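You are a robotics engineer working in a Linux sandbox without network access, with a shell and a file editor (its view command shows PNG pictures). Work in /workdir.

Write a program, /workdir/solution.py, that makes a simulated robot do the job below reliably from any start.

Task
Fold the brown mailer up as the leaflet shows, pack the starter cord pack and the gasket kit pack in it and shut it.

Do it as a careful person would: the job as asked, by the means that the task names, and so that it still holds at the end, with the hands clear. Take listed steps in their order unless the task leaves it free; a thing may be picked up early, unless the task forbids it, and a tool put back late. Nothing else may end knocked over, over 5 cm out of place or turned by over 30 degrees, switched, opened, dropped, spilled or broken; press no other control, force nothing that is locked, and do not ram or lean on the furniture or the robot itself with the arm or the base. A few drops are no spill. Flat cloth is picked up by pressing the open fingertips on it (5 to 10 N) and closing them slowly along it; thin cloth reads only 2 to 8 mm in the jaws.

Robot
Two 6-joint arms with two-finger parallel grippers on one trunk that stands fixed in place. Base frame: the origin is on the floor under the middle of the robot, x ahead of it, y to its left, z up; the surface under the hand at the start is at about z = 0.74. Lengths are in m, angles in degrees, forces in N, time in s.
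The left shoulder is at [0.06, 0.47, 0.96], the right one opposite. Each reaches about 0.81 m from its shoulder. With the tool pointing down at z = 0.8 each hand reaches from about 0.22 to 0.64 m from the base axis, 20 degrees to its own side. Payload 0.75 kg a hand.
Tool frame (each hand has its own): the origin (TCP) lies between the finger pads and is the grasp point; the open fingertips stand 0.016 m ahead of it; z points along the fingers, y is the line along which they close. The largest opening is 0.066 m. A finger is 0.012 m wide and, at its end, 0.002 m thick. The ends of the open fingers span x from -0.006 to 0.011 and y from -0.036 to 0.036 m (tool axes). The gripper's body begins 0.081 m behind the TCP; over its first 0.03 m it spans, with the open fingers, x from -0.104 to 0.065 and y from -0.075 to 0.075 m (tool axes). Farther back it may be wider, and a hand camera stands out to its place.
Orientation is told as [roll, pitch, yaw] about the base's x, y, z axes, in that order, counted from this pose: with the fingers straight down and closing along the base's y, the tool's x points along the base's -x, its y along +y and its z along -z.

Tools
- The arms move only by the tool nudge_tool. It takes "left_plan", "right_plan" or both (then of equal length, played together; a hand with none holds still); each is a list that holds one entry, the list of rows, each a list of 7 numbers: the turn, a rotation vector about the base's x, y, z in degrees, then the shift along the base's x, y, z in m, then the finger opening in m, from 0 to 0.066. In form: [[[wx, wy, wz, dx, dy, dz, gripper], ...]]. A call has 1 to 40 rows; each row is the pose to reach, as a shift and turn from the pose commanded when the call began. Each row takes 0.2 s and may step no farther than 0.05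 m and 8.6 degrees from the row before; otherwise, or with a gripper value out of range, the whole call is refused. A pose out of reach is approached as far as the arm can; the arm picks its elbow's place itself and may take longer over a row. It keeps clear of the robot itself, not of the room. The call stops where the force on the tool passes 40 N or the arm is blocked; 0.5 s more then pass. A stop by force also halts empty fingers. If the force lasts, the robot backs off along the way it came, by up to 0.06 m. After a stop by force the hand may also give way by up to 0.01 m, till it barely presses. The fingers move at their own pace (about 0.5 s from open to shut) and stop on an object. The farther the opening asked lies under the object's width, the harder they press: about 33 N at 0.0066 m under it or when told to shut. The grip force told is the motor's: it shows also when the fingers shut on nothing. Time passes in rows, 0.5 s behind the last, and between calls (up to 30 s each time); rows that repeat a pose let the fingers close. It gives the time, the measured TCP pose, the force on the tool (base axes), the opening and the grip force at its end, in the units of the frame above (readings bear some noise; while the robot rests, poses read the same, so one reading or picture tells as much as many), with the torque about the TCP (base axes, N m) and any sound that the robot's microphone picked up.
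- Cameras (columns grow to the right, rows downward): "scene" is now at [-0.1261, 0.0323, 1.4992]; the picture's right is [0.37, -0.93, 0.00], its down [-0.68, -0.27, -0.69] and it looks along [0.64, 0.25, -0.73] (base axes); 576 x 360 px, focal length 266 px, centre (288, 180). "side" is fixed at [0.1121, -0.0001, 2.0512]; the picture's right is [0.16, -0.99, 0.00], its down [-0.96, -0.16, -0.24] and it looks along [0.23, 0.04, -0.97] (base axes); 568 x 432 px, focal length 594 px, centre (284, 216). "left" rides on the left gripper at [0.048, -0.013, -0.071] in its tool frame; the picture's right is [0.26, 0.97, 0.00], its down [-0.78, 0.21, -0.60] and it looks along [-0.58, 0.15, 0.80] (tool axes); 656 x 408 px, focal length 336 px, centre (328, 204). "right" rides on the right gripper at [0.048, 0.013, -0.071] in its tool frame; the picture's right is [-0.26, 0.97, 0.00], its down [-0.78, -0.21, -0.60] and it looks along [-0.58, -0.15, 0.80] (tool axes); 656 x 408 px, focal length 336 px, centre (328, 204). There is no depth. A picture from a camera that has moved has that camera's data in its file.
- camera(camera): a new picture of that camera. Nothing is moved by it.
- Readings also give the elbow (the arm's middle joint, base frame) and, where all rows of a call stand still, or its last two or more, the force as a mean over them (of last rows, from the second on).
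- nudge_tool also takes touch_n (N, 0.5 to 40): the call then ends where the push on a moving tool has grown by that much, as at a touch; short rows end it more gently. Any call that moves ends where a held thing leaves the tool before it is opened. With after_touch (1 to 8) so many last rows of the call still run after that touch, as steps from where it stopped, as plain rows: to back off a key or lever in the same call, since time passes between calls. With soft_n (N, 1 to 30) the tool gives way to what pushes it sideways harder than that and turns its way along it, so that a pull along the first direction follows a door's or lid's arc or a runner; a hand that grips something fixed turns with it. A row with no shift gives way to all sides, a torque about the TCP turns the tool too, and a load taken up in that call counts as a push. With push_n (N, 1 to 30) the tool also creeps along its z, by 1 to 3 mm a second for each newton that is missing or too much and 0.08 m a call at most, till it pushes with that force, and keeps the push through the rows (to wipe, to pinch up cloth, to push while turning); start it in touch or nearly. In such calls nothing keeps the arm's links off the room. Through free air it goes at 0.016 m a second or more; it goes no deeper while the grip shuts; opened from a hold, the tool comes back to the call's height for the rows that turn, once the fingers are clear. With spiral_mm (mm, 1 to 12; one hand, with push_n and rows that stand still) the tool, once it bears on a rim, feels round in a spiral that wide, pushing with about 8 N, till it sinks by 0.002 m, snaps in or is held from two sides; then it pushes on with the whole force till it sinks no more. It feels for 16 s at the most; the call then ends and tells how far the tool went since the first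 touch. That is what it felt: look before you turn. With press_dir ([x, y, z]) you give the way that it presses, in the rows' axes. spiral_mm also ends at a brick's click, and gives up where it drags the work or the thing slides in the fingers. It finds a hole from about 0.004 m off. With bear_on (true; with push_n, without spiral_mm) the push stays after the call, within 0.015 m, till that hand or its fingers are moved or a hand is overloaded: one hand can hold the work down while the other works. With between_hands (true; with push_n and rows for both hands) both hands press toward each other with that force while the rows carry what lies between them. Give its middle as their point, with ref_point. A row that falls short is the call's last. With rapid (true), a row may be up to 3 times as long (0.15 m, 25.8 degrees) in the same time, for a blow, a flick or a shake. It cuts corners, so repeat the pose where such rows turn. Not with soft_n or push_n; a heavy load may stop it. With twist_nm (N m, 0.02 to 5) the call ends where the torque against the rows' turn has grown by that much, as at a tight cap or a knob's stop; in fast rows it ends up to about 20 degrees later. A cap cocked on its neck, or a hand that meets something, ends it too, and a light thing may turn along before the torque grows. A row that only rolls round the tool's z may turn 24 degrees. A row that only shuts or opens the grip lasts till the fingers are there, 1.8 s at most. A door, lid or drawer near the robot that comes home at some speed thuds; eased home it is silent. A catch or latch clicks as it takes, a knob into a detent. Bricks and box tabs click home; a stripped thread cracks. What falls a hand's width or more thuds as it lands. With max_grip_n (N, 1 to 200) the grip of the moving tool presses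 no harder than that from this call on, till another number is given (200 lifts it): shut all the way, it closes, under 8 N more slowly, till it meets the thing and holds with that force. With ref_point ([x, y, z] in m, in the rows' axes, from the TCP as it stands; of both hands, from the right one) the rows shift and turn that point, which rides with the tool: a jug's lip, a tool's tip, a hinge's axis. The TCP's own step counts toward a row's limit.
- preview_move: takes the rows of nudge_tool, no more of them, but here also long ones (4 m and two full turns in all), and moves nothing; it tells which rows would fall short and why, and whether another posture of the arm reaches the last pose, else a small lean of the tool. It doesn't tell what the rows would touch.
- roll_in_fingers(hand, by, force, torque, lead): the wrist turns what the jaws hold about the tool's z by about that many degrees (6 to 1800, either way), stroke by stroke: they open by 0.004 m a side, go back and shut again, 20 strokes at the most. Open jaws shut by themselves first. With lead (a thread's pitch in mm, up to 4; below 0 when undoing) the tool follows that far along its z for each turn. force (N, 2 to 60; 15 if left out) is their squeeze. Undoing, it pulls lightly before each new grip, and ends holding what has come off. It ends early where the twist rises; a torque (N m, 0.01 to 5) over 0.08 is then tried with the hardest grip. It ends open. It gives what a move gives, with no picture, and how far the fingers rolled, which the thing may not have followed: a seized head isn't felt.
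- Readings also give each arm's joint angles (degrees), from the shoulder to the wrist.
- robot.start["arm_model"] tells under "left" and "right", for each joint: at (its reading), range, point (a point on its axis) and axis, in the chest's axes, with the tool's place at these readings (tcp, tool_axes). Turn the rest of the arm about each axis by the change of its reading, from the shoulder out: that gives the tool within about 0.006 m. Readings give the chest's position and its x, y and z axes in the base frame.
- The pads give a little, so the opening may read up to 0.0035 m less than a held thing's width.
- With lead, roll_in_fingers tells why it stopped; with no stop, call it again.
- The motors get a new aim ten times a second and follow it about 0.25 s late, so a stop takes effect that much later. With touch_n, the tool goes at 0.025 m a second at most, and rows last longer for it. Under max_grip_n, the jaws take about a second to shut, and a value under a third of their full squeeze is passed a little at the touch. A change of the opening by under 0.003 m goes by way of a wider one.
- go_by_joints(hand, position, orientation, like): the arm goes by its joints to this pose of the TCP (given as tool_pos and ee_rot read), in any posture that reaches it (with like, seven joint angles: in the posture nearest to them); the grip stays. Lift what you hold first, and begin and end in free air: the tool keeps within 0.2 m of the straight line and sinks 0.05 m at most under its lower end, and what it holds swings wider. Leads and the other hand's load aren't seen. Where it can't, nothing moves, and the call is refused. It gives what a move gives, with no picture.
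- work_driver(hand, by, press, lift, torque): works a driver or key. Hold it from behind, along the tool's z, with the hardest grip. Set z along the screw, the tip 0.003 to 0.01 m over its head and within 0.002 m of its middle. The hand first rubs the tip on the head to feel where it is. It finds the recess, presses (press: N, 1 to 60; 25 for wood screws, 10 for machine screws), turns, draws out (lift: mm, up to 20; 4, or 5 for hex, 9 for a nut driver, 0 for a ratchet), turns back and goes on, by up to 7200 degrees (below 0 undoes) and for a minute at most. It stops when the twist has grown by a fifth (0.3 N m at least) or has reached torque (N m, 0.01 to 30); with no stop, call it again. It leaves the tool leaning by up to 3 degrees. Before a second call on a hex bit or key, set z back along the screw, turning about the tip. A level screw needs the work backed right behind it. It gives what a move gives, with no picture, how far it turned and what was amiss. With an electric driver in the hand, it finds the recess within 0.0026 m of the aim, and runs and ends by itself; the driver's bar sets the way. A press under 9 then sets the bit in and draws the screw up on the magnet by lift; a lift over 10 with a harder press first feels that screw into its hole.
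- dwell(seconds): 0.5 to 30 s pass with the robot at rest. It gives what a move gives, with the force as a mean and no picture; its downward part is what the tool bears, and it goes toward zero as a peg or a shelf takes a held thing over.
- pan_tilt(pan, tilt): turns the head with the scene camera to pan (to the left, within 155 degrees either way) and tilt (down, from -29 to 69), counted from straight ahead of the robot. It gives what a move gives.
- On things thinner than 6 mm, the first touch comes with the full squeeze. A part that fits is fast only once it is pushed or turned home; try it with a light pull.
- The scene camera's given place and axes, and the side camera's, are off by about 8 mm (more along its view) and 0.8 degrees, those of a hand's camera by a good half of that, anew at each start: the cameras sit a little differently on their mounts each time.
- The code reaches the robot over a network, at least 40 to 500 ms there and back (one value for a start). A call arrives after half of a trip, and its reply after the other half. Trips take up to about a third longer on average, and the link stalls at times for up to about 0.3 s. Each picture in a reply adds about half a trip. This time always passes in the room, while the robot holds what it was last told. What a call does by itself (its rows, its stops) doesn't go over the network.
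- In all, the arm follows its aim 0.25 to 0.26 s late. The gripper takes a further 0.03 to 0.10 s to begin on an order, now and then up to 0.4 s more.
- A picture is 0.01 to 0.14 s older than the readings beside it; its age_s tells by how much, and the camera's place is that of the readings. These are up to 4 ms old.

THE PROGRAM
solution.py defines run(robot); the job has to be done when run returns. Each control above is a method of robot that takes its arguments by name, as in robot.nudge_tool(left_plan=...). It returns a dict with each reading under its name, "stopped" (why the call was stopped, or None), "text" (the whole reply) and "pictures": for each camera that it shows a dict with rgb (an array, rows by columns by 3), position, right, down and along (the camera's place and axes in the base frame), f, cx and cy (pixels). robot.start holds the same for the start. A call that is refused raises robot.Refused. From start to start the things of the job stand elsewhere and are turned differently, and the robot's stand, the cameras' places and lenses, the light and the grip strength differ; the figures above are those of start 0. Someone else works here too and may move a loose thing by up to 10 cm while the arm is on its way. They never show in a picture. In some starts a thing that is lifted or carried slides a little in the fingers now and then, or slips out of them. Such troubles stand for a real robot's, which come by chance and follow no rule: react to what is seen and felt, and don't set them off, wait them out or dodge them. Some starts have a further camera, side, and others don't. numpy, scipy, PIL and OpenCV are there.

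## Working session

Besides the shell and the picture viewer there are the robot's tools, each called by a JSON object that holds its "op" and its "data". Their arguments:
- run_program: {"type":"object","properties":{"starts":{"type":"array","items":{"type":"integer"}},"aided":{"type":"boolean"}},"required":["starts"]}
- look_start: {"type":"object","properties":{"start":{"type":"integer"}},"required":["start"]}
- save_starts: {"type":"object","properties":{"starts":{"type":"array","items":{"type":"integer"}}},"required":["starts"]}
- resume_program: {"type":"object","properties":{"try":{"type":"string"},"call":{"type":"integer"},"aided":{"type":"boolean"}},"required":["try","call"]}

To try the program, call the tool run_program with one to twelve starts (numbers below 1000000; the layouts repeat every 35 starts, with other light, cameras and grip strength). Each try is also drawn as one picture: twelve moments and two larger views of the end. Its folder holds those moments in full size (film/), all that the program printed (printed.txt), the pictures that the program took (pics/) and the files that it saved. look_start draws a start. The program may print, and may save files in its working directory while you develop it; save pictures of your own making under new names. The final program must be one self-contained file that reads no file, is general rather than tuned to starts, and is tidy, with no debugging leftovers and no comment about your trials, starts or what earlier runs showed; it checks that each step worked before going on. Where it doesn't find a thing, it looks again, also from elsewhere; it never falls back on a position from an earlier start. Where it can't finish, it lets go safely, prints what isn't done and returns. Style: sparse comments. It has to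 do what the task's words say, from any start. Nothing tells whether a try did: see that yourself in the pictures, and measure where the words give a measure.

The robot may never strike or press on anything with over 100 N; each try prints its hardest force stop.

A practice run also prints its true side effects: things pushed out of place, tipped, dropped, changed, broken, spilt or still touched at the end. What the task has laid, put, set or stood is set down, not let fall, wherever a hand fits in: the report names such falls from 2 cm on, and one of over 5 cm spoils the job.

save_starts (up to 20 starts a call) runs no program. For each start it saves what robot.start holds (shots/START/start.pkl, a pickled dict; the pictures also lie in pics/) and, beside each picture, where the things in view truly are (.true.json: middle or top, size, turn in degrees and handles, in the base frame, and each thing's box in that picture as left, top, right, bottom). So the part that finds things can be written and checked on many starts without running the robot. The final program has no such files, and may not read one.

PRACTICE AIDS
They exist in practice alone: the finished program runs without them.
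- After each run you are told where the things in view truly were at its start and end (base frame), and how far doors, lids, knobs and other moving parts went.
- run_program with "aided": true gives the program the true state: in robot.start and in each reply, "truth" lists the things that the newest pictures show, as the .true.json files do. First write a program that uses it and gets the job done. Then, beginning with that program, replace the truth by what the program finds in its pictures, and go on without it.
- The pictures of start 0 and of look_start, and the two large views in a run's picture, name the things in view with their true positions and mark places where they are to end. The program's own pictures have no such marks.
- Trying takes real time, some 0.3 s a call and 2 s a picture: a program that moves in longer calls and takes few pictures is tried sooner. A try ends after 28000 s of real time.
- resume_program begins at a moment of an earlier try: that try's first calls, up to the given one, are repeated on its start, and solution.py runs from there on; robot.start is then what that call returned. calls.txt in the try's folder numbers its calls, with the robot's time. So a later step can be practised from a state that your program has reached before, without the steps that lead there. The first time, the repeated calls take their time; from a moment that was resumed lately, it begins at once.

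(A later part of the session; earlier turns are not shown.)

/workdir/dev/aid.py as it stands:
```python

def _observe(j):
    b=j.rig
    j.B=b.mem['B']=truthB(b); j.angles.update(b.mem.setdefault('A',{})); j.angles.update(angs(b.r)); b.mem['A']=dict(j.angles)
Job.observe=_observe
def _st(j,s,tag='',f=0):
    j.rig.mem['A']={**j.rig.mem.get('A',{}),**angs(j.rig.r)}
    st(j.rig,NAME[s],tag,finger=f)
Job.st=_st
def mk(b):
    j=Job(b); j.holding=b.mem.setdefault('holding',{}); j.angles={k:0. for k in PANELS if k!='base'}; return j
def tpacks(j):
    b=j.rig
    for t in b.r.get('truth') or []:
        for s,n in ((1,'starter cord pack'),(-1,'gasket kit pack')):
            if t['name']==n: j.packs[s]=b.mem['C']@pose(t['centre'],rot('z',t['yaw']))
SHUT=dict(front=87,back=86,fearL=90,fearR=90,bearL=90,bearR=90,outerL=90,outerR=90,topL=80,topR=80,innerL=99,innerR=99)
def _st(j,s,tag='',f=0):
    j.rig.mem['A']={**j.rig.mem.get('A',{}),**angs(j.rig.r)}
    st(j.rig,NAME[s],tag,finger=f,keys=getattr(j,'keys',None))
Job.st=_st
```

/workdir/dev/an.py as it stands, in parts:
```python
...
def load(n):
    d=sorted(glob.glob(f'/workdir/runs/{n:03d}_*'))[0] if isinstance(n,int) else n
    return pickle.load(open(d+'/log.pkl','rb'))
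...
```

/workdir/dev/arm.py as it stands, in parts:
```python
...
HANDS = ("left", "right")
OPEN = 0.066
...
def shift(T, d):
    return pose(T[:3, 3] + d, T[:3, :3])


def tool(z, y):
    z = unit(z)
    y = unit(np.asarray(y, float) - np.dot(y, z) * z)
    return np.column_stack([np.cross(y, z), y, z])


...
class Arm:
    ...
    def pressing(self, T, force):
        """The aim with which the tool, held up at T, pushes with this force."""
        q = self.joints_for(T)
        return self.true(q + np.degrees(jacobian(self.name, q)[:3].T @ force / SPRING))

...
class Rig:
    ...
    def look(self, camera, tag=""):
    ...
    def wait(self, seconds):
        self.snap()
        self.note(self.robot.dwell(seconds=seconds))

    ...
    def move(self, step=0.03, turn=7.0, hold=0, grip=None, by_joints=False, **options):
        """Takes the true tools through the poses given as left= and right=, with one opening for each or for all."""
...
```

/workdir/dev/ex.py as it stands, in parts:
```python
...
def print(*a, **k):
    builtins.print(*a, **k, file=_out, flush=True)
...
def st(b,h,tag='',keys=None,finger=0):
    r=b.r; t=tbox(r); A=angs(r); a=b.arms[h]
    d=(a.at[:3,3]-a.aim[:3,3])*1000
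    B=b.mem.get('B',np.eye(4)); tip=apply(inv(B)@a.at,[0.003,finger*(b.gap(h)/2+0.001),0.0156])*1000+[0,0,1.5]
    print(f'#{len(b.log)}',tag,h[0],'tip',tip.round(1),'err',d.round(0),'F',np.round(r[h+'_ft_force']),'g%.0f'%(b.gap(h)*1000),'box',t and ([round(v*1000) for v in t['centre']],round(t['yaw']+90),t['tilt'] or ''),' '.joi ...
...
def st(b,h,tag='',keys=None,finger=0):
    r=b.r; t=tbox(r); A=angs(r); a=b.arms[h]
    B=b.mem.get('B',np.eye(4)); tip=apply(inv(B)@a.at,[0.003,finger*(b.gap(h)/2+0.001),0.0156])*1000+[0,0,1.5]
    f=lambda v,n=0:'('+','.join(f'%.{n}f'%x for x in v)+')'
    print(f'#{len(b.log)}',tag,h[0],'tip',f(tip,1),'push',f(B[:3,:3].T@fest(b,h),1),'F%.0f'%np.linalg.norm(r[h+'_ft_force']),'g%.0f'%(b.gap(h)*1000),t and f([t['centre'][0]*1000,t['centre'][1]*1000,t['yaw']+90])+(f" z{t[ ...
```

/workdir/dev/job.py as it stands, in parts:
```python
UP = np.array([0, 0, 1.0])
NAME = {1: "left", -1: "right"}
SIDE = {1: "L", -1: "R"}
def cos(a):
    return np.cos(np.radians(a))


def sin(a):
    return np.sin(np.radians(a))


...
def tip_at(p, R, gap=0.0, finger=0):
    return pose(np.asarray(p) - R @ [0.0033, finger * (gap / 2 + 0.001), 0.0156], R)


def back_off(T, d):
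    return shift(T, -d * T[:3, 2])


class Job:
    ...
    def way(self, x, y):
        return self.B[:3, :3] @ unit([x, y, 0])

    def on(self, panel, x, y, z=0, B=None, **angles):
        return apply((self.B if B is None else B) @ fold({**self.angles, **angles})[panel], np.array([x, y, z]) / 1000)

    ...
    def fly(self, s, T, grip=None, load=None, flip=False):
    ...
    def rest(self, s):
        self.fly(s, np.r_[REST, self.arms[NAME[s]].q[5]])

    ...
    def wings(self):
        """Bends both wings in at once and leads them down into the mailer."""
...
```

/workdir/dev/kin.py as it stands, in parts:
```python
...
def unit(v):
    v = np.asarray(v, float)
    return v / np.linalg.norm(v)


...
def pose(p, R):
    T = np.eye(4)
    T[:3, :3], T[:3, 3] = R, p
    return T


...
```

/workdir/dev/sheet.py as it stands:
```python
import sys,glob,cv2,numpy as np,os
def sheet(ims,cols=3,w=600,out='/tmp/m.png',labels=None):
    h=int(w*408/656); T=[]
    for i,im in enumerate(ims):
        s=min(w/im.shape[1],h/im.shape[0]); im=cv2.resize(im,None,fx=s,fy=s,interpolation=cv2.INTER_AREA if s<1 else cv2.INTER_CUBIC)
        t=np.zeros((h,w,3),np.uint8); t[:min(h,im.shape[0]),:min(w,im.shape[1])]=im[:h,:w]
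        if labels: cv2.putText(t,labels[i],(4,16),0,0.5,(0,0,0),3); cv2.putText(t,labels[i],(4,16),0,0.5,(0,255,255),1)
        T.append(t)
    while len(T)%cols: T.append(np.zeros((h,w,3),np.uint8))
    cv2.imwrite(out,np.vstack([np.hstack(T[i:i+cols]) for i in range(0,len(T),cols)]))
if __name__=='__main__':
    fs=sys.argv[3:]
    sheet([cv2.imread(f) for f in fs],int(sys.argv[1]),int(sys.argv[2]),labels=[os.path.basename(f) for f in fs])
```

View /workdir/runs/058_start4/film.png

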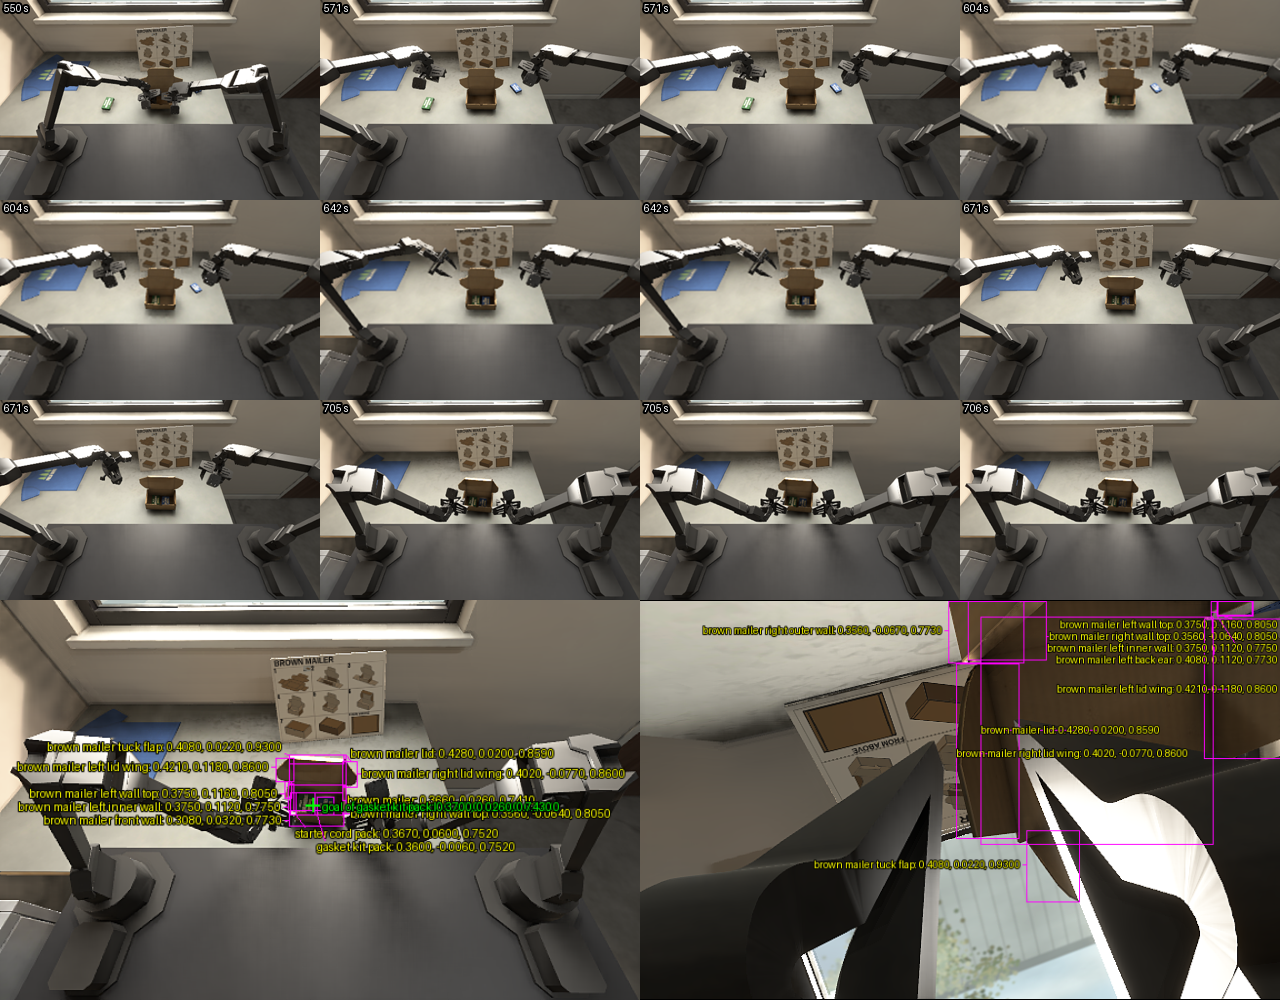

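```bash
cd /workdir/dev; cat > e28.py <<'EOF'
def go(b,robot):
    j=mk(b); j.angles.update(SHUT); j.observe(); j.keys=('lid','tuck','wingL','wingR')
    def T(s,lid,wing,yaw,push=0,down=0,tilt=65):
        gap=0.002+0.02*np.tan(np.radians(max(wing-yaw,0)))
        p = j.on("wing" + SIDE[s], 178, 118 * s, -2.2, lid=lid, **{"wing" + SIDE[s]: wing})
        d = j.way(sin(yaw), -s * cos(yaw))
        R = tool(d * sin(tilt) - UP * cos(tilt), np.cross(UP, d))
        return j.arms[NAME[s]].pressing(tip_at(p, R, gap, s), push*j.way(0,-s)-down*UP)
    both = lambda steps, back=0: {NAME[s]: [back_off(T(s, *x), back) for x in steps] for s in NAME}
    gaps = lambda g: {h: g for h in HANDS}
    def st2(t): j.st(1,t,1); j.st(-1,t,-1); print('  ',b.r['left_grasp_force'],b.r['right_grasp_force'])
    lid=j.angles['lid']
    b.move(**both([(lid * (1 - t / 82), t, t) for t in np.linspace(0, 82, 9)[1:]])); st2('twisted')
    b.move(**both([(0,88,82,3),(0,94,82,6)]),step=.003,hold=2,max_grip_n=10); st2('pushed')
    for a, c in ((0,15),(15,30),(30,44)):
        b.move(**both([(t,94,82,6,2) for t in np.linspace(a, c, 5)[1:]]), step=0.005, hold=1); st2('down')
    b.move(**both([(44,88,82)]), grip=gaps(0.02), step=0.004, hold=2,max_grip_n=200); st2('open')
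    b.move(**both([(44,88,82)], 0.05), step=0.015); st2('off')
    b.wait(5); b.look('scene'); st2('end')
EOF
echo "58 202" > resume.txt; ./build.sh kin.py model.py see.py arm.py plan.py ex.py job.py aid.py e28.py
```

```text
(no output)
```

{"op": "resume_program", "data": {"try": "058_start4", "call": 202, "aided": true}}

```text
start 4: the program ran to its end; ended at 716 s after 11 calls; force stops 0; side effects: none; picture: runs/059_start4/film.png
truly, at the start (base frame, m): brown mailer middle [0.304, -0.021, 0.741], turned -88.0 degrees; starter cord pack middle [0.364, 0.355, 0.749], turned -8.0 degrees; brown mailer inside top [0.308, -0.021, 0.743], turned -88.0 degrees; gasket kit pack middle [0.498, -0.245, 0.749], turned 27.0 degrees; brown mailer left back ear middle [0.386, 0.097, 0.741], turned to 0.0 degrees (shut 90.0, open 0.0); brown mailer left inner wall middle [0.296, 0.173, 0.741], turned to 0.0 degrees (shut 90.0, open 0.0); brown mailer left wall top middle [0.297, 0.139, 0.741], turned to 0.0 degrees (shut 90.0, open 0.0); brown mailer left outer wall middle [0.299, 0.104, 0.741], turned to -0.0 degrees (shut 90.0, open 0.0); brown mailer left lid wing middle [0.474, 0.091, 0.741], turned to 0.0 degrees (shut 90.0, open 0.0); brown mailer right outer wall middle [0.309, -0.146, 0.741], turned to -0.0 degrees (shut 90.0, open 0.0); brown mailer right front ear middle [0.222, -0.14, 0.741], turned to -0.0 degrees (shut 90.0, open 0.0); brown mailer left front ear middle [0.213, 0.09, 0.741], turned to -0.0 degrees (shut 90.0, open 0.0); brown mailer front wall middle [0.217, -0.025, 0.741], turned to 0.0 degrees (shut 90.0, open 0.0); brown mailer back wall middle [0.392, -0.017, 0.741], turned to -0.0 degrees (shut 90.0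, open 0.0); brown mailer right wall top middle [0.311, -0.181, 0.741], turned to 0.0 degrees (shut 90.0, open 0.0); brown mailer right back ear middle [0.396, -0.132, 0.741], turned to 0.0 degrees (shut 90.0, open 0.0)
truly, at the end (base frame, m): brown mailer middle [0.387, 0.007, 0.741], turned -92.0 degrees; starter cord pack middle [0.388, 0.041, 0.752], turned 178.0 degrees; brown mailer inside top [0.391, 0.007, 0.743], turned -92.0 degrees; gasket kit pack middle [0.385, -0.026, 0.752], turned 179.0 degrees; brown mailer left wall top middle [0.39, 0.097, 0.805], turned to 80.2 degrees (shut 90.0, open 0.0); brown mailer right wall top middle [0.384, -0.083, 0.805], turned to 80.0 degrees (shut 90.0, open 0.0); brown mailer left lid wing middle [0.414, 0.098, 0.854], turned to 63.4 degrees (shut 90.0, open 0.0); brown mailer right lid wing middle [0.408, -0.086, 0.854], turned to 63.7 degrees (shut 90.0, open 0.0); brown mailer right front ear middle [0.351, -0.082, 0.773], turned to 89.5 degrees (shut 90.0, open 0.0); brown mailer left inner wall middle [0.39, 0.093, 0.775], turned to 99.1 degrees (shut 90.0, open 0.0); brown mailer left outer wall middle [0.39, 0.1, 0.773], turned to 89.6 degrees (shut 90.0, open 0.0); brown mailer right inner wall middle [0.384, -0.08, 0.775], turned to 99.2 degrees (shut 90.0, open 0.0); brown mailer right outer wall middle [0.384, -0.087, 0.773], turned to 89.6 degrees (shut 90.0, open 0.0); brown mailer front wall middle [0.329, 0.009, 0.773], turned to 86.9 degrees (shut 90.0, open 0.0); brown mailer tuck flap middle [0.392, 0.007, 0.92], turned to 57.9 degrees (shut 90.0, open 0.0); brown mailer lid middle [0.432, 0.005, 0.858], turned to 14.0 degrees (shut 90.0, open 0.0)
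truly, parts that move: brown mailer left back ear turns from 90 (shut) to 0 (open) degrees: 0 at the start, 0 to 89.5 on the way, 89.5 at the end; brown mailer left inner wall turns from 90 (shut) to 0 (open) degrees: 0 at the start, 0 to 99.1 on the way, 99.1 at the end; brown mailer left wall top turns from 90 (shut) to 0 (open) degrees: 0 at the start, 0 to 80.2 on the way, 80.2 at the end; brown mailer left outer wall turns from 90 (shut) to 0 (open) degrees: -0 at the start, -0 to 89.6 on the way, 89.6 at the end; brown mailer left lid wing turns from 90 (shut) to 0 (open) degrees: 0 at the start, 0 to 98.1 on the way, 63.4 at the end; brown mailer right outer wall turns from 90 (shut) to 0 (open) degrees: -0 at the start, -0 to 89.6 on the way, 89.6 at the end; brown mailer right front ear turns from 90 (shut) to 0 (open) degrees: -0 at the start, -0 to 89.5 on the way, 89.5 at the end; brown mailer left front ear turns from 90 (shut) to 0 (open) degrees: -0 at the start, -0 to -0 on the way, -0 at the end
```

```bash
cat $(ls -d /workdir/runs/* | tail -1)/out.txt
```

```text
resumed 58 202 690.1 690.0
#205 twisted l tip (28.9,88.2,123.9) push (0.2,0.5,0.8) F10 g2 (393,7,-2) z743 t1 lid=3 tuck=58 wingL=81 wingR=81 
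#205 twisted r tip (28.9,-87.8,124.8) push (0.5,-0.4,0.3) F10 g2 (393,7,-2) z743 t1 lid=3 tuck=58 wingL=81 wingR=81 
   28.9 28.8
#206 pushed l tip (27.3,78.7,121.7) push (-2.8,-3.2,3.2) F16 g5 (390,5,-1) lid=3 tuck=58 wingL=95 wingR=97 
#206 pushed r tip (29.1,-78.0,123.6) push (-3.5,2.3,2.5) F16 g6 (390,5,-1) lid=3 tuck=58 wingL=95 wingR=97 
   10.7 10.7
#207 down l tip (14.2,78.3,113.9) push (-3.5,-2.8,0.4) F9 g5 (389,6,-2) lid=12 tuck=58 wingL=95 wingR=98 
#207 down r tip (14.2,-77.3,114.6) push (-3.0,2.2,-0.2) F8 g6 (389,6,-2) lid=12 tuck=58 wingL=95 wingR=98 
   11.2 12.1
#208 down l tip (1.5,77.5,99.6) push (-2.7,-2.5,0.5) F9 g6 (389,6,-2) lid=24 wingL=97 wingR=99 
#208 down r tip (1.3,-76.6,100.9) push (-1.5,2.6,-0.7) F7 g6 (389,6,-2) lid=24 wingL=97 wingR=99 
   9.7 9.8
#209 down l tip (-6.0,76.3,84.6) push (-3.1,-1.8,0.9) F7 g6 (389,6,-2) lid=36 wingL=98 wingR=98 
#209 down r tip (-6.6,-76.9,85.8) push (-0.3,3.4,-1.2) F6 g6 (389,6,-2) lid=36 wingL=98 wingR=98 
   10.1 9.4
#210 open l tip (-3.8,95.1,84.0) push (1.1,-1.0,0.7) F13 g20 (387,7,-2) lid=14 wingL=63 wingR=64 
#210 open r tip (-2.9,-94.7,85.0) push (0.3,0.6,0.5) F13 g20 (387,7,-2) lid=14 wingL=63 wingR=64 
   0.0 0.0
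#211 off l tip (-47.6,100.7,106.5) push (-0.1,-0.2,0.7) F12 g20 (387,7,-2) wingL=63 wingR=64 
#211 off r tip (-48.2,-100.6,106.6) push (0.8,0.8,0.2) F12 g20 (387,7,-2) wingL=63 wingR=64 
   0.1 0.1
#213 end l tip (-48.5,101.7,107.1) push (2.7,-2.1,-1.1) F9 g20 (387,7,-2) wingL=63 wingR=64 
#213 end r tip (-48.9,-101.6,107.1) push (2.5,2.2,-0.9) F10 g20 (387,7,-2) wingL=63 wingR=64 
   0.1 0.1
```

```bash
cd /workdir/dev
cat > e29.py <<'EOF'
def go(b,robot):
    j=mk(b); j.angles.update(SHUT); j.observe(); j.keys=('lid','tuck','wingL','wingR'); j.angles['tuck']=58
    def T(s,lid,wing,yaw,push=0,down=0,tilt=65):
        gap=0.002+0.02*np.tan(np.radians(max(wing-yaw,0)))
        p = j.on("wing" + SIDE[s], 178, 118 * s, -2.2, lid=lid, **{"wing" + SIDE[s]: wing})
        d = j.way(sin(yaw), -s * cos(yaw))
        R = tool(d * sin(tilt) - UP * cos(tilt), np.cross(UP, d))
        return j.arms[NAME[s]].pressing(tip_at(p, R, gap, s), push*j.way(0,-s)-down*UP)
    both = lambda steps, back=0: {NAME[s]: [back_off(T(s, *x), back) for x in steps] for s in NAME}
    def st2(t): j.st(1,t,1); j.st(-1,t,-1)
    b.move(**both([(48,94,82,6,2)]),step=.004); st2('deeper')
    b.move(**both([(48,87,82,0,2)]),step=.004,hold=2); st2('ease')
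    j.go(1,T(1,48,87,82),.016,hold=2); j.go(1,back_off(T(1,48,87,82),.05),step=.015); st2('left off')
    j.observe()
    def V(lid,tuck,off=0,a=36,r=36,s=1):
        P=j.on('lid',229.3-a,15*s,-1.5,lid=lid); Q=j.on('tuck',229.3+r,15*s,-1.5,lid=lid,tuck=tuck)
        y=unit(P-Q); z=np.cross(y,j.way(0,-1))
        R=tool(z*cos(22)+j.way(0,-s)*sin(22),s*y)
        return back_off(pose((P+Q)/2-R@[-0.0015,0,0.0156],R),off), min(OPEN,np.linalg.norm(P-Q))
    def thru(tag,*steps):
        P,G=zip(*[V(*x) for x in steps]); j.go(1,P,G,step=.005,turn=4,hold=1); j.st(1,tag)
    lid=j.angles['lid']
    j.fly(1,V(lid,58,.04)[0],OPEN); j.st(1,'over')
    thru('touch',(lid,58,.008),(lid+2,58))
    j.go(-1,T(-1,48,87,82),.016,hold=2,max_grip_n=200); j.go(-1,back_off(T(-1,48,87,82),.05),step=.015); j.st(-1,'right off')
    j.rest(-1); j.observe()
    thru('v1',(lid+5,68),(lid+8,80))
    thru('v2',(lid+10,92),(lid+12,103))
    b.look('side')
    thru('v3',(60,103)); thru('v4',(66,103)); thru('v5',(71,101))
    b.look('side')
EOF
echo "59 209" > resume.txt; ./build.sh kin.py model.py see.py arm.py plan.py ex.py job.py aid.py e29.py
```

```text
(no output)
```

{"op": "resume_program", "data": {"try": "059_start4", "call": 209, "aided": true}}

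```text
start 4: the program ran to its end; ended at 751 s after 23 calls; force stops 0; side effects: mailer lid is still touched; mailer flap is still touched; picture: runs/060_start4/film.png
truly, at the start (base frame, m): brown mailer middle [0.304, -0.021, 0.741], turned -88.0 degrees; starter cord pack middle [0.364, 0.355, 0.749], turned -8.0 degrees; brown mailer inside top [0.308, -0.021, 0.743], turned -88.0 degrees; gasket kit pack middle [0.498, -0.245, 0.749], turned 27.0 degrees; brown mailer left back ear middle [0.386, 0.097, 0.741], turned to 0.0 degrees (shut 90.0, open 0.0); brown mailer left inner wall middle [0.296, 0.173, 0.741], turned to 0.0 degrees (shut 90.0, open 0.0); brown mailer left wall top middle [0.297, 0.139, 0.741], turned to 0.0 degrees (shut 90.0, open 0.0); brown mailer left outer wall middle [0.299, 0.104, 0.741], turned to -0.0 degrees (shut 90.0, open 0.0); brown mailer left lid wing middle [0.474, 0.091, 0.741], turned to 0.0 degrees (shut 90.0, open 0.0); brown mailer right outer wall middle [0.309, -0.146, 0.741], turned to -0.0 degrees (shut 90.0, open 0.0); brown mailer right front ear middle [0.222, -0.14, 0.741], turned to -0.0 degrees (shut 90.0, open 0.0); brown mailer left front ear middle [0.213, 0.09, 0.741], turned to -0.0 degrees (shut 90.0, open 0.0); brown mailer front wall middle [0.217, -0.025, 0.741], turned to 0.0 degrees (shut 90.0, open 0.0); brown mailer back wall middle [0.392, -0.017, 0.741], turned to -0.0 degrees (shut 90.0, open 0.0); brown mailer right wall top middle [0.311, -0.181, 0.741], turned to 0.0 degrees (shut 90.0, open 0.0); brown mailer right back ear middle [0.396, -0.132, 0.741], turned to 0.0 degrees (shut 90.0, open 0.0)
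truly, at the end (base frame, m): brown mailer middle [0.366, 0.004, 0.741], turned -84.0 degrees; starter cord pack middle [0.357, 0.043, 0.752], turned -173.0 degrees; gasket kit pack middle [0.353, -0.018, 0.752], turned -168.0 degrees; brown mailer tuck flap middle [0.32, 0.0, 0.851], turned to 93.1 degrees (shut 90.0, open 0.0); brown mailer lid middle [0.379, 0.006, 0.839], turned to 50.6 degrees (shut 90.0, open 0.0); brown mailer left lid wing middle [0.355, 0.086, 0.821], turned to 88.1 degrees (shut 90.0, open 0.0); brown mailer left wall top middle [0.356, 0.094, 0.805], turned to 80.2 degrees (shut 90.0, open 0.0); brown mailer front wall middle [0.308, -0.002, 0.773], turned to 86.9 degrees (shut 90.0, open 0.0); brown mailer left outer wall middle [0.356, 0.097, 0.773], turned to 89.6 degrees (shut 90.0, open 0.0); brown mailer right lid wing middle [0.373, -0.078, 0.821], turned to 88.1 degrees (shut 90.0, open 0.0); brown mailer back wall middle [0.422, 0.01, 0.773], turned to 90.3 degrees (shut 90.0, open 0.0); brown mailer right wall top middle [0.375, -0.085, 0.805], turned to 80.1 degrees (shut 90.0, open 0.0); brown mailer right inner wall middle [0.375, -0.082, 0.775], turned to 99.2 degrees (shut 90.0, open 0.0); brown mailer right front ear middle [0.342, -0.089, 0.773], turned to 89.5 degrees (shut 90.0, open 0.0); brown mailer right outer wall middle [0.375, -0.089, 0.773], turned to 89.6 degrees (shut 90.0, open 0.0); brown mailer right back ear middle [0.406, -0.082, 0.771], turned to 89.5 degrees (shut 90.0, open 0.0)
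truly, parts that move: brown mailer left back ear turns from 90 (shut) to 0 (open) degrees: 0 at the start, 0 to 89.5 on the way, 89.5 at the end; brown mailer left inner wall turns from 90 (shut) to 0 (open) degrees: 0 at the start, 0 to 99.1 on the way, 99.1 at the end; brown mailer left wall top turns from 90 (shut) to 0 (open) degrees: 0 at the start, 0 to 80.2 on the way, 80.2 at the end; brown mailer left outer wall turns from 90 (shut) to 0 (open) degrees: -0 at the start, -0 to 89.6 on the way, 89.6 at the end; brown mailer left lid wing turns from 90 (shut) to 0 (open) degrees: 0 at the start, 0 to 99.1 on the way, 88.1 at the end; brown mailer right outer wall turns from 90 (shut) to 0 (open) degrees: -0 at the start, -0 to 89.6 on the way, 89.6 at the end; brown mailer right front ear turns from 90 (shut) to 0 (open) degrees: -0 at the start, -0 to 89.5 on the way, 89.5 at the end; brown mailer left front ear turns from 90 (shut) to 0 (open) degrees: -0 at the start, -0 to 89.5 on the way, 89.5 at the end
```

```bash
cat $(ls -d /workdir/runs/* | tail -1)/out.txt
```

```text
resumed 59 209 705.5 705.5
#212 deeper l tip (-8.9,76.0,79.4) push (-1.2,-2.4,0.4) F17 g7 (391,6,-2) wingL=99 wingR=100 
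#212 deeper r tip (-9.8,-75.6,80.2) push (0.5,2.9,-0.8) F17 g7 (391,6,-2) wingL=99 wingR=100 
#213 ease l tip (-8.3,83.6,78.9) push (1.3,0.8,-0.7) F18 g3 (393,6,-2) wingL=87 wingR=88 
#213 ease r tip (-8.4,-83.7,79.1) push (1.3,-0.7,-0.8) F18 g3 (393,6,-2) wingL=87 wingR=88 
#215 left off l tip (-50.0,93.7,103.7) push (-1.5,3.4,1.1) F24 g18 (363,25,13) z756 t6 wingL=87 wingR=87 
#215 left off r tip (-15.4,-75.6,84.7) push (7.8,-0.5,-5.7) F14 g3 (363,25,13) z756 t6 wingL=87 wingR=87 
#220 over l tip (11.8,34.5,174.7) push (0.2,-0.5,-0.4) F5 g66 (387,6,3) z743 t1 lid=36 tuck=58 wingL=87 wingR=87 
#221 touch l tip (-2.9,19.9,144.5) push (-1.8,-2.1,-3.9) F15 g66 (379,0,8) lid=36 tuck=58 wingL=87 wingR=92 
#223 right off r tip (-50.3,-90.0,103.1) push (0.2,0.3,-0.1) F13 g16 (362,10,7) lid=30 tuck=67 wingL=86 wingR=85 
#227 v1 l tip (-22.1,19.1,123.2) push (0.5,-2.1,-3.5) F12 g55 (361,4,7) lid=43 tuck=86 wingL=88 wingR=88 
#228 v2 l tip (-21.2,18.1,112.9) push (1.4,-2.1,-4.0) F12 g46 (361,4,7) lid=46 tuck=108 wingL=88 wingR=88 
STOP stopped in row 2 (left hand): the held thing left the tool; the commanded pose is now the measured one
, in thru
    P,G=zip(*[V(*x) for x in steps]); j.go(1,P,G,step=.005,turn=4,hold=1); j.st(1,tag)
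                                      ~~~~^^^^^^^^^^^^^^^^^^^^^^^^^^^^^^^
  File "solution.py", line 687, in go
    raise Failed(f"the {h} hand was stopped")
<run_path>.Failed: the left hand was stopped
```

```bash
cd /workdir/dev; ls /workdir/runs/060_start4/film /workdir/runs/060_start4/pics; python3 - <<'EOF'
import pickle,numpy as np
L=pickle.load(open('/workdir/runs/060_start4/lite.pkl','rb'))
for i in list(range(211,218))+list(range(226,len(L))):
    e=L[i]; t=[t for t in e.get('truth') or [] if t['name']=='brown mailer']
    print(i+1,e['time'],e['left_tool_pos'],e['left_ee_rot'],e['left_ft_force'],e['left_grasp_force'],e['left_finger_gap'],t and (t[0]['centre'],t[0]['yaw']), e['stopped'])
EOF
python3 sheet.py 3 560 /workdir/runs/060_start4/film/0[2-9]*.png /workdir/runs/060_start4/pics/*side.png
```

```text
/workdir/runs/060_start4/film:
00_689s.png
01_689s.png
02_689s.png
03_726s.png
04_726s.png
05_726s.png
06_726s.png
07_726s.png
08_726s.png
09_751s.png
10_751s.png
11_751s.png

/workdir/runs/060_start4/pics:
279_side.json
279_side.png
212 708.8 [0.3796, 0.0973, 0.8215] [-2.6, -61.1, -5.9] [-5.9, 13.6, 7.4] 10.7 0.0068 ([0.391, 0.006, 0.742], -92.0) None
213 711.0 [0.3805, 0.1064, 0.8209] [-1.5, -61.0, -5.9] [4.8, -14.4, -9.3] 8.8 0.0033 ([0.393, 0.006, 0.742], -92.0) None
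214 712.4 [0.3822, 0.1093, 0.8227] [-0.3, -61.7, -7.1] [4.9, -11.0, -8.0] 1.0 0.0165 ([0.389, 0.005, 0.743], -88.0) None
215 714.0 [0.3376, 0.1105, 0.8452] [-0.3, -61.7, -8.0] [8.5, -19.9, -10.8] 4.6 0.0178 ([0.363, 0.025, 0.756], -77.0) None
216 718.2 [0.249, 0.1292, 0.8805] [1.2, -60.9, -8.2] [2.1, -9.9, -6.5] 0.0 0.0162 ([0.387, 0.006, 0.742], -87.0) None
217 719.7 [0.3352, 0.2315, 0.94] [-1.8, -61.1, -5.7] [3.4, -8.9, -3.9] 0.0 0.0162 ([0.387, 0.006, 0.742], -87.0) None
218 723.2 [0.3763, 0.0719, 0.9951] [-34.4, -21.9, -65.5] [-13.5, 9.0, -3.6] 0.0 0.0162 ([0.387, 0.006, 0.743], -87.0) None
227 744.0 [0.3436, 0.0359, 0.8841] [-9.6, -23.7, -78.3] [9.0, -8.4, 0.0] 1.6 0.0554 ([0.361, 0.004, 0.741], -83.0) None
228 746.0 [0.3416, 0.0381, 0.8693] [7.2, -22.5, -84.0] [7.4, -9.9, -0.1] 4.0 0.0465 ([0.361, 0.004, 0.742], -83.0) None
229 746.001 [0.3416, 0.0381, 0.8693] [7.2, -22.5, -84.0] [7.4, -9.9, -0.1] 4.0 0.0465 ([0.361, 0.004, 0.741], -83.0) None
230 747.7 [0.3386, 0.0386, 0.8667] [7.7, -22.2, -84.4] [-4.0, 3.9, 0.9] 1.4 0.0509 ([0.362, 0.005, 0.741], -83.0) stopped in row 2 (left hand): the held thing left the tool; the commanded pose is now the measured one
231 749.1 [0.3382, 0.0377, 0.8673] [7.6, -22.3, -84.4] [-1.4, -1.2, -1.6] 1.8 0.0464 ([0.364, 0.004, 0.741], -83.0) None
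232 750.7 [0.338, 0.0375, 0.8676] [7.4, -22.4, -84.4] [-0.5, -1.8, 1.1] 3.3 0.0484 ([0.365, 0.004, 0.742], -84.0) None
```

View /tmp/m.png

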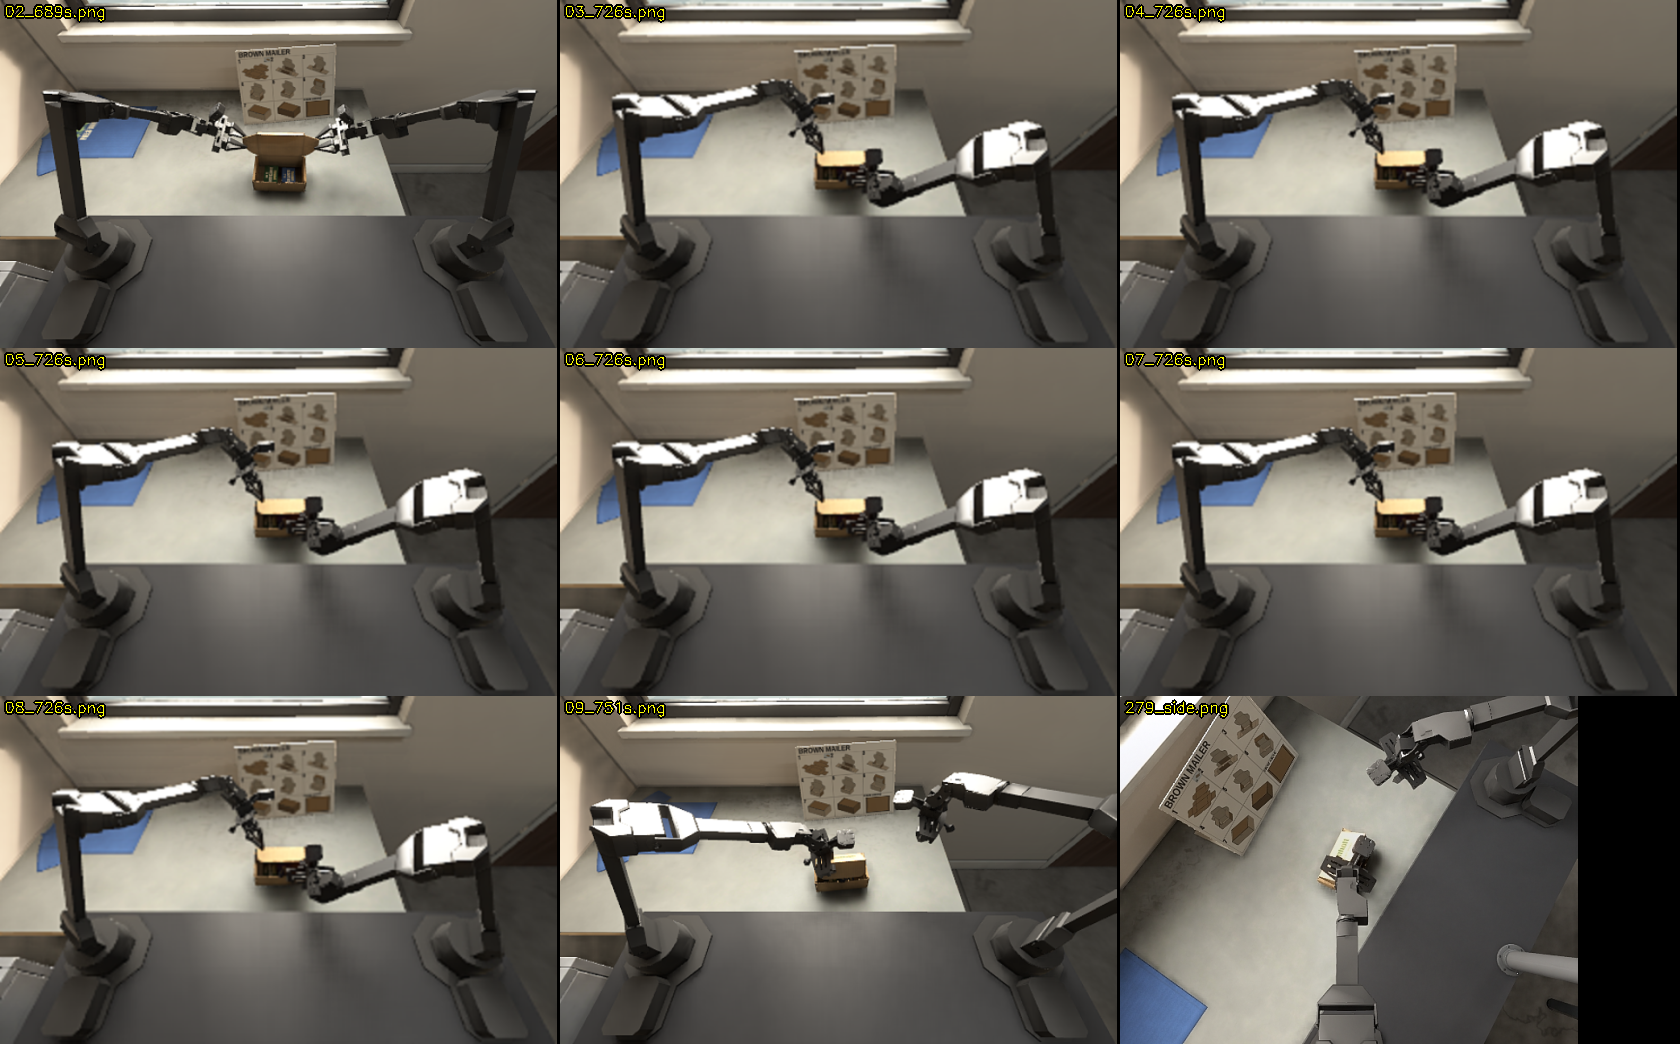

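```bash
cd /workdir/dev
cat > e30.py <<'EOF'
def go(b,robot):
    j=mk(b); j.angles.update(SHUT); j.observe(); j.keys=('lid','tuck','wingL','wingR','back'); j.angles['tuck']=58
    def T(s,lid,wing,yaw,push=0,down=0,tilt=65):
        gap=0.002+0.02*np.tan(np.radians(max(wing-yaw,0)))
        p = j.on("wing" + SIDE[s], 178, 118 * s, -2.2, lid=lid, **{"wing" + SIDE[s]: wing})
        d = j.way(sin(yaw), -s * cos(yaw))
        R = tool(d * sin(tilt) - UP * cos(tilt), np.cross(UP, d))
        return j.arms[NAME[s]].pressing(tip_at(p, R, gap, s), push*j.way(0,-s)-down*UP)
    def st2(t): j.st(1,t,1); j.st(-1,t,-1)
    b.move(left=T(1,44,87,78,0,2),right=T(-1,44,87,87,0,2),step=.004,hold=2); st2('ease')
    j.go(1,T(1,44,87,78),.026,hold=3); j.st(1,'open',1); b.look('left'); j.go(1,back_off(T(1,44,87,78),.05),step=.015); st2('left off')
    b.look('scene'); j.observe()
    def V(lid,tuck,off=0,a=36,r=36,s=1,rise=0):
        P=j.on('lid',229.3-a,15*s,-1.5,lid=lid); Q=j.on('tuck',229.3+r,15*s,-1.5,lid=lid,tuck=tuck)
        if rise: Q=P-OPEN*j.way(1,0)
        y=unit(P-Q); z=np.cross(y,j.way(0,-1))
        R=tool(z*cos(22)+j.way(0,-s)*sin(22),s*y)
        return back_off(pose((P+Q)/2-R@[-0.0015,0,0.0156],R),off), min(OPEN,np.linalg.norm(P-Q))
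    def thru(tag,*steps,**o):
        P,G=zip(*[V(*x) for x in steps]); j.go(1,P,G,step=.005,turn=4,hold=1,**o); j.st(1,tag)
    lid=j.angles['lid']
    j.fly(1,V(lid,58,.04)[0],OPEN); j.st(1,'over')
    thru('touch',(lid,58,.008),(lid,62),max_grip_n=200)
    j.go(-1,T(-1,44,87,87),.026,hold=3,max_grip_n=200); j.go(-1,back_off(T(-1,44,87,87),.05),step=.015); j.st(-1,'right off')
    j.rest(-1); b.look('scene'); j.st(1,'alone')
    thru('in',(lid+4,70),(lid+8,80),(lid+10,92),(lid+12,103),(60,103),(66,103),(70,101))
    b.look('side')
    R=(0,36,36,1,1)
    thru('free',(72,90,*R))
    thru('shut',(80,90,*R),(88,90,*R),(94,90,*R),(98,90,*R))
    b.wait(10); j.st(1,'dwelt')
    thru('up',(88,90,*R),(75,90,*R)); j.go(1,shift(j.arms['left'].aim,.05*UP)); j.st(1,'off')
    j.rest(1); b.look('side'); j.st(1,'end'); b.wait(20); b.look('scene'); j.st(1,'end')
EOF
echo "59 209" > resume.txt; ./build.sh kin.py model.py see.py arm.py plan.py ex.py job.py aid.py e30.py
```

```text
(no output)
```

{"op": "resume_program", "data": {"try": "059_start4", "call": 209, "aided": true}}

```text
start 4: the program ran to its end; ended at 788 s after 29 calls; force stops 0; side effects: none; picture: runs/061_start4/film.png
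truly, at the start (base frame, m): brown mailer middle [0.304, -0.021, 0.741], turned -88.0 degrees; starter cord pack middle [0.364, 0.355, 0.749], turned -8.0 degrees; brown mailer inside top [0.308, -0.021, 0.743], turned -88.0 degrees; gasket kit pack middle [0.498, -0.245, 0.749], turned 27.0 degrees; brown mailer left back ear middle [0.386, 0.097, 0.741], turned to 0.0 degrees (shut 90.0, open 0.0); brown mailer left inner wall middle [0.296, 0.173, 0.741], turned to 0.0 degrees (shut 90.0, open 0.0); brown mailer left wall top middle [0.297, 0.139, 0.741], turned to 0.0 degrees (shut 90.0, open 0.0); brown mailer left outer wall middle [0.299, 0.104, 0.741], turned to -0.0 degrees (shut 90.0, open 0.0); brown mailer left lid wing middle [0.474, 0.091, 0.741], turned to 0.0 degrees (shut 90.0, open 0.0); brown mailer right outer wall middle [0.309, -0.146, 0.741], turned to -0.0 degrees (shut 90.0, open 0.0); brown mailer right front ear middle [0.222, -0.14, 0.741], turned to -0.0 degrees (shut 90.0, open 0.0); brown mailer left front ear middle [0.213, 0.09, 0.741], turned to -0.0 degrees (shut 90.0, open 0.0); brown mailer front wall middle [0.217, -0.025, 0.741], turned to 0.0 degrees (shut 90.0, open 0.0); brown mailer back wall middle [0.392, -0.017, 0.741], turned to -0.0 degrees (shut 90.0, open 0.0); brown mailer right wall top middle [0.311, -0.181, 0.741], turned to 0.0 degrees (shut 90.0, open 0.0); brown mailer right back ear middle [0.396, -0.132, 0.741], turned to 0.0 degrees (shut 90.0, open 0.0)
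truly, at the end (base frame, m): brown mailer right wall top middle [0.36, -0.103, 0.805], turned to 80.1 degrees (shut 90.0, open 0.0); brown mailer right outer wall middle [0.359, -0.107, 0.773], turned to 89.6 degrees (shut 90.0, open 0.0); brown mailer left wall top middle [0.397, 0.073, 0.805], turned to 80.2 degrees (shut 90.0, open 0.0); brown mailer right lid wing middle [0.364, -0.096, 0.779], turned to 89.0 degrees (shut 90.0, open 0.0); brown mailer right inner wall middle [0.361, -0.1, 0.775], turned to 99.1 degrees (shut 90.0, open 0.0); brown mailer left front ear middle [0.365, 0.08, 0.773], turned to 89.5 degrees (shut 90.0, open 0.0); brown mailer left outer wall middle [0.398, 0.076, 0.773], turned to 89.6 degrees (shut 90.0, open 0.0); brown mailer left lid wing middle [0.398, 0.065, 0.779], turned to 89.0 degrees (shut 90.0, open 0.0); brown mailer left inner wall middle [0.397, 0.069, 0.775], turned to 99.0 degrees (shut 90.0, open 0.0); brown mailer lid middle [0.38, -0.015, 0.802], turned to 92.1 degrees (shut 90.0, open 0.0); brown mailer back wall middle [0.434, -0.027, 0.773], turned to 90.3 degrees (shut 90.0, open 0.0); brown mailer tuck flap middle [0.326, -0.004, 0.772], turned to 87.3 degrees (shut 90.0, open 0.0); brown mailer front wall middle [0.322, -0.003, 0.773], turned to 86.4 degrees (shut 90.0, open 0.0)
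truly, parts that move: brown mailer left back ear turns from 90 (shut) to 0 (open) degrees: 0 at the start, 0 to 0 on the way, 0 at the end; brown mailer left inner wall turns from 90 (shut) to 0 (open) degrees: 0 at the start, 0 to 99.1 on the way, 99 at the end; brown mailer left wall top turns from 90 (shut) to 0 (open) degrees: 0 at the start, 0 to 80.2 on the way, 80.2 at the end; brown mailer left outer wall turns from 90 (shut) to 0 (open) degrees: -0 at the start, -0 to 89.6 on the way, 89.6 at the end; brown mailer left lid wing turns from 90 (shut) to 0 (open) degrees: 0 at the start, 0 to 98.1 on the way, 89 at the end; brown mailer right outer wall turns from 90 (shut) to 0 (open) degrees: -0 at the start, -0 to 89.6 on the way, 89.6 at the end; brown mailer right front ear turns from 90 (shut) to 0 (open) degrees: -0 at the start, -0 to -0 on the way, -0 at the end; brown mailer left front ear turns from 90 (shut) to 0 (open) degrees: -0 at the start, -0 to 89.5 on the way, 89.5 at the end
```

```bash
cat $(ls -d /workdir/runs/* | tail -1)/out.txt
```

```text
resumed 59 209 705.5 705.5
#212 ease l tip (-11.5,84.9,80.4) push (2.0,-0.4,-1.9) F15 g4 (388,7,-2) back=90 lid=39 tuck=58 wingL=87 wingR=87 
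#212 ease r tip (-12.3,-82.8,81.3) push (1.3,-1.3,-1.5) F10 g2 (388,7,-2) back=90 lid=39 tuck=58 wingL=87 wingR=87 
#213 open l tip (-7.5,98.0,80.9) push (0.9,-1.0,0.3) F8 g27 (388,7,-2) back=90 lid=39 tuck=58 wingL=87 wingR=88 
#215 left off l tip (-51.8,108.0,103.0) push (2.1,-1.9,-0.8) F12 g27 (388,7,-1) lid=39 tuck=58 wingL=87 wingR=88 
#215 left off r tip (-11.9,-83.2,81.1) push (1.0,-1.3,-1.3) F8 g3 (388,7,-1) lid=39 tuck=58 wingL=87 wingR=88 
#220 over l tip (-5.3,35.0,169.7) push (0.5,-1.2,-1.4) F13 g66 (389,7,-1) back=90 lid=39 tuck=58 wingL=87 wingR=88 
#221 touch l tip (-17.3,20.2,134.9) push (-0.1,-1.3,-2.0) F19 g63 (389,7,-1) back=90 lid=39 tuck=62 wingL=87 wingR=88 
#223 right off r tip (-55.3,-87.1,100.6) push (-0.6,-0.3,1.7) F14 g26 (371,-14,-16) z743 t1 back=90 lid=37 tuck=58 wingL=87 wingR=87 
#227 alone l tip (-20.3,17.4,141.4) push (1.3,-1.8,-5.8) F5 g63 (374,-13,-14) back=90 lid=36 tuck=61 wingL=87 wingR=87 
#228 in l tip (-33.6,17.9,78.2) push (1.5,-0.5,-0.9) F6 g51 (380,-15,-13) back=90 lid=71 tuck=100 wingL=89 wingR=89 
#230 free l tip (-45.9,20.0,85.6) push (-0.3,0.1,1.2) F13 g66 (379,-14,-12) back=90 lid=76 tuck=99 wingL=89 wingR=89 
#231 shut l tip (-46.7,16.8,64.6) push (1.6,-3.8,-9.3) F15 g66 (379,-16,-12) back=90 lid=92 tuck=87 wingL=89 wingR=89 
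#232 dwelt l tip (-46.6,16.6,64.5) push (1.5,-3.5,-9.0) F15 g66 (380,-16,-12) back=90 lid=92 tuck=87 wingL=89 wingR=89 
#233 up l tip (-47.6,18.8,81.1) push (-0.7,1.9,2.8) F7 g66 (379,-15,-12) back=90 lid=92 tuck=87 wingL=89 wingR=89 
#234 off l tip (-48.9,18.8,133.5) push (0.8,-0.2,-0.3) F6 g66 (379,-15,-12) back=90 lid=92 tuck=87 wingL=89 wingR=89 
#236 end l tip (-28.9,220.9,215.5) push (-0.6,2.0,0.6) F11 g66 (379,-15,-12) back=90 lid=92 tuck=87 wingL=89 wingR=89 
#238 end l tip (-30.3,224.8,216.4) push (1.7,-1.0,-2.2) F6 g66 None back=90 lid=92 tuck=87 wingL=89 wingR=89 
```

```bash
cd /workdir/dev
python3 sheet.py 2 760 $(ls /workdir/runs/061_start4/pics/*left.png) $(ls /workdir/runs/061_start4/pics/*side.png | tail -1) $(ls /workdir/runs/061_start4/pics/*scene.png | tail -2)
```

```text
(no output)
```

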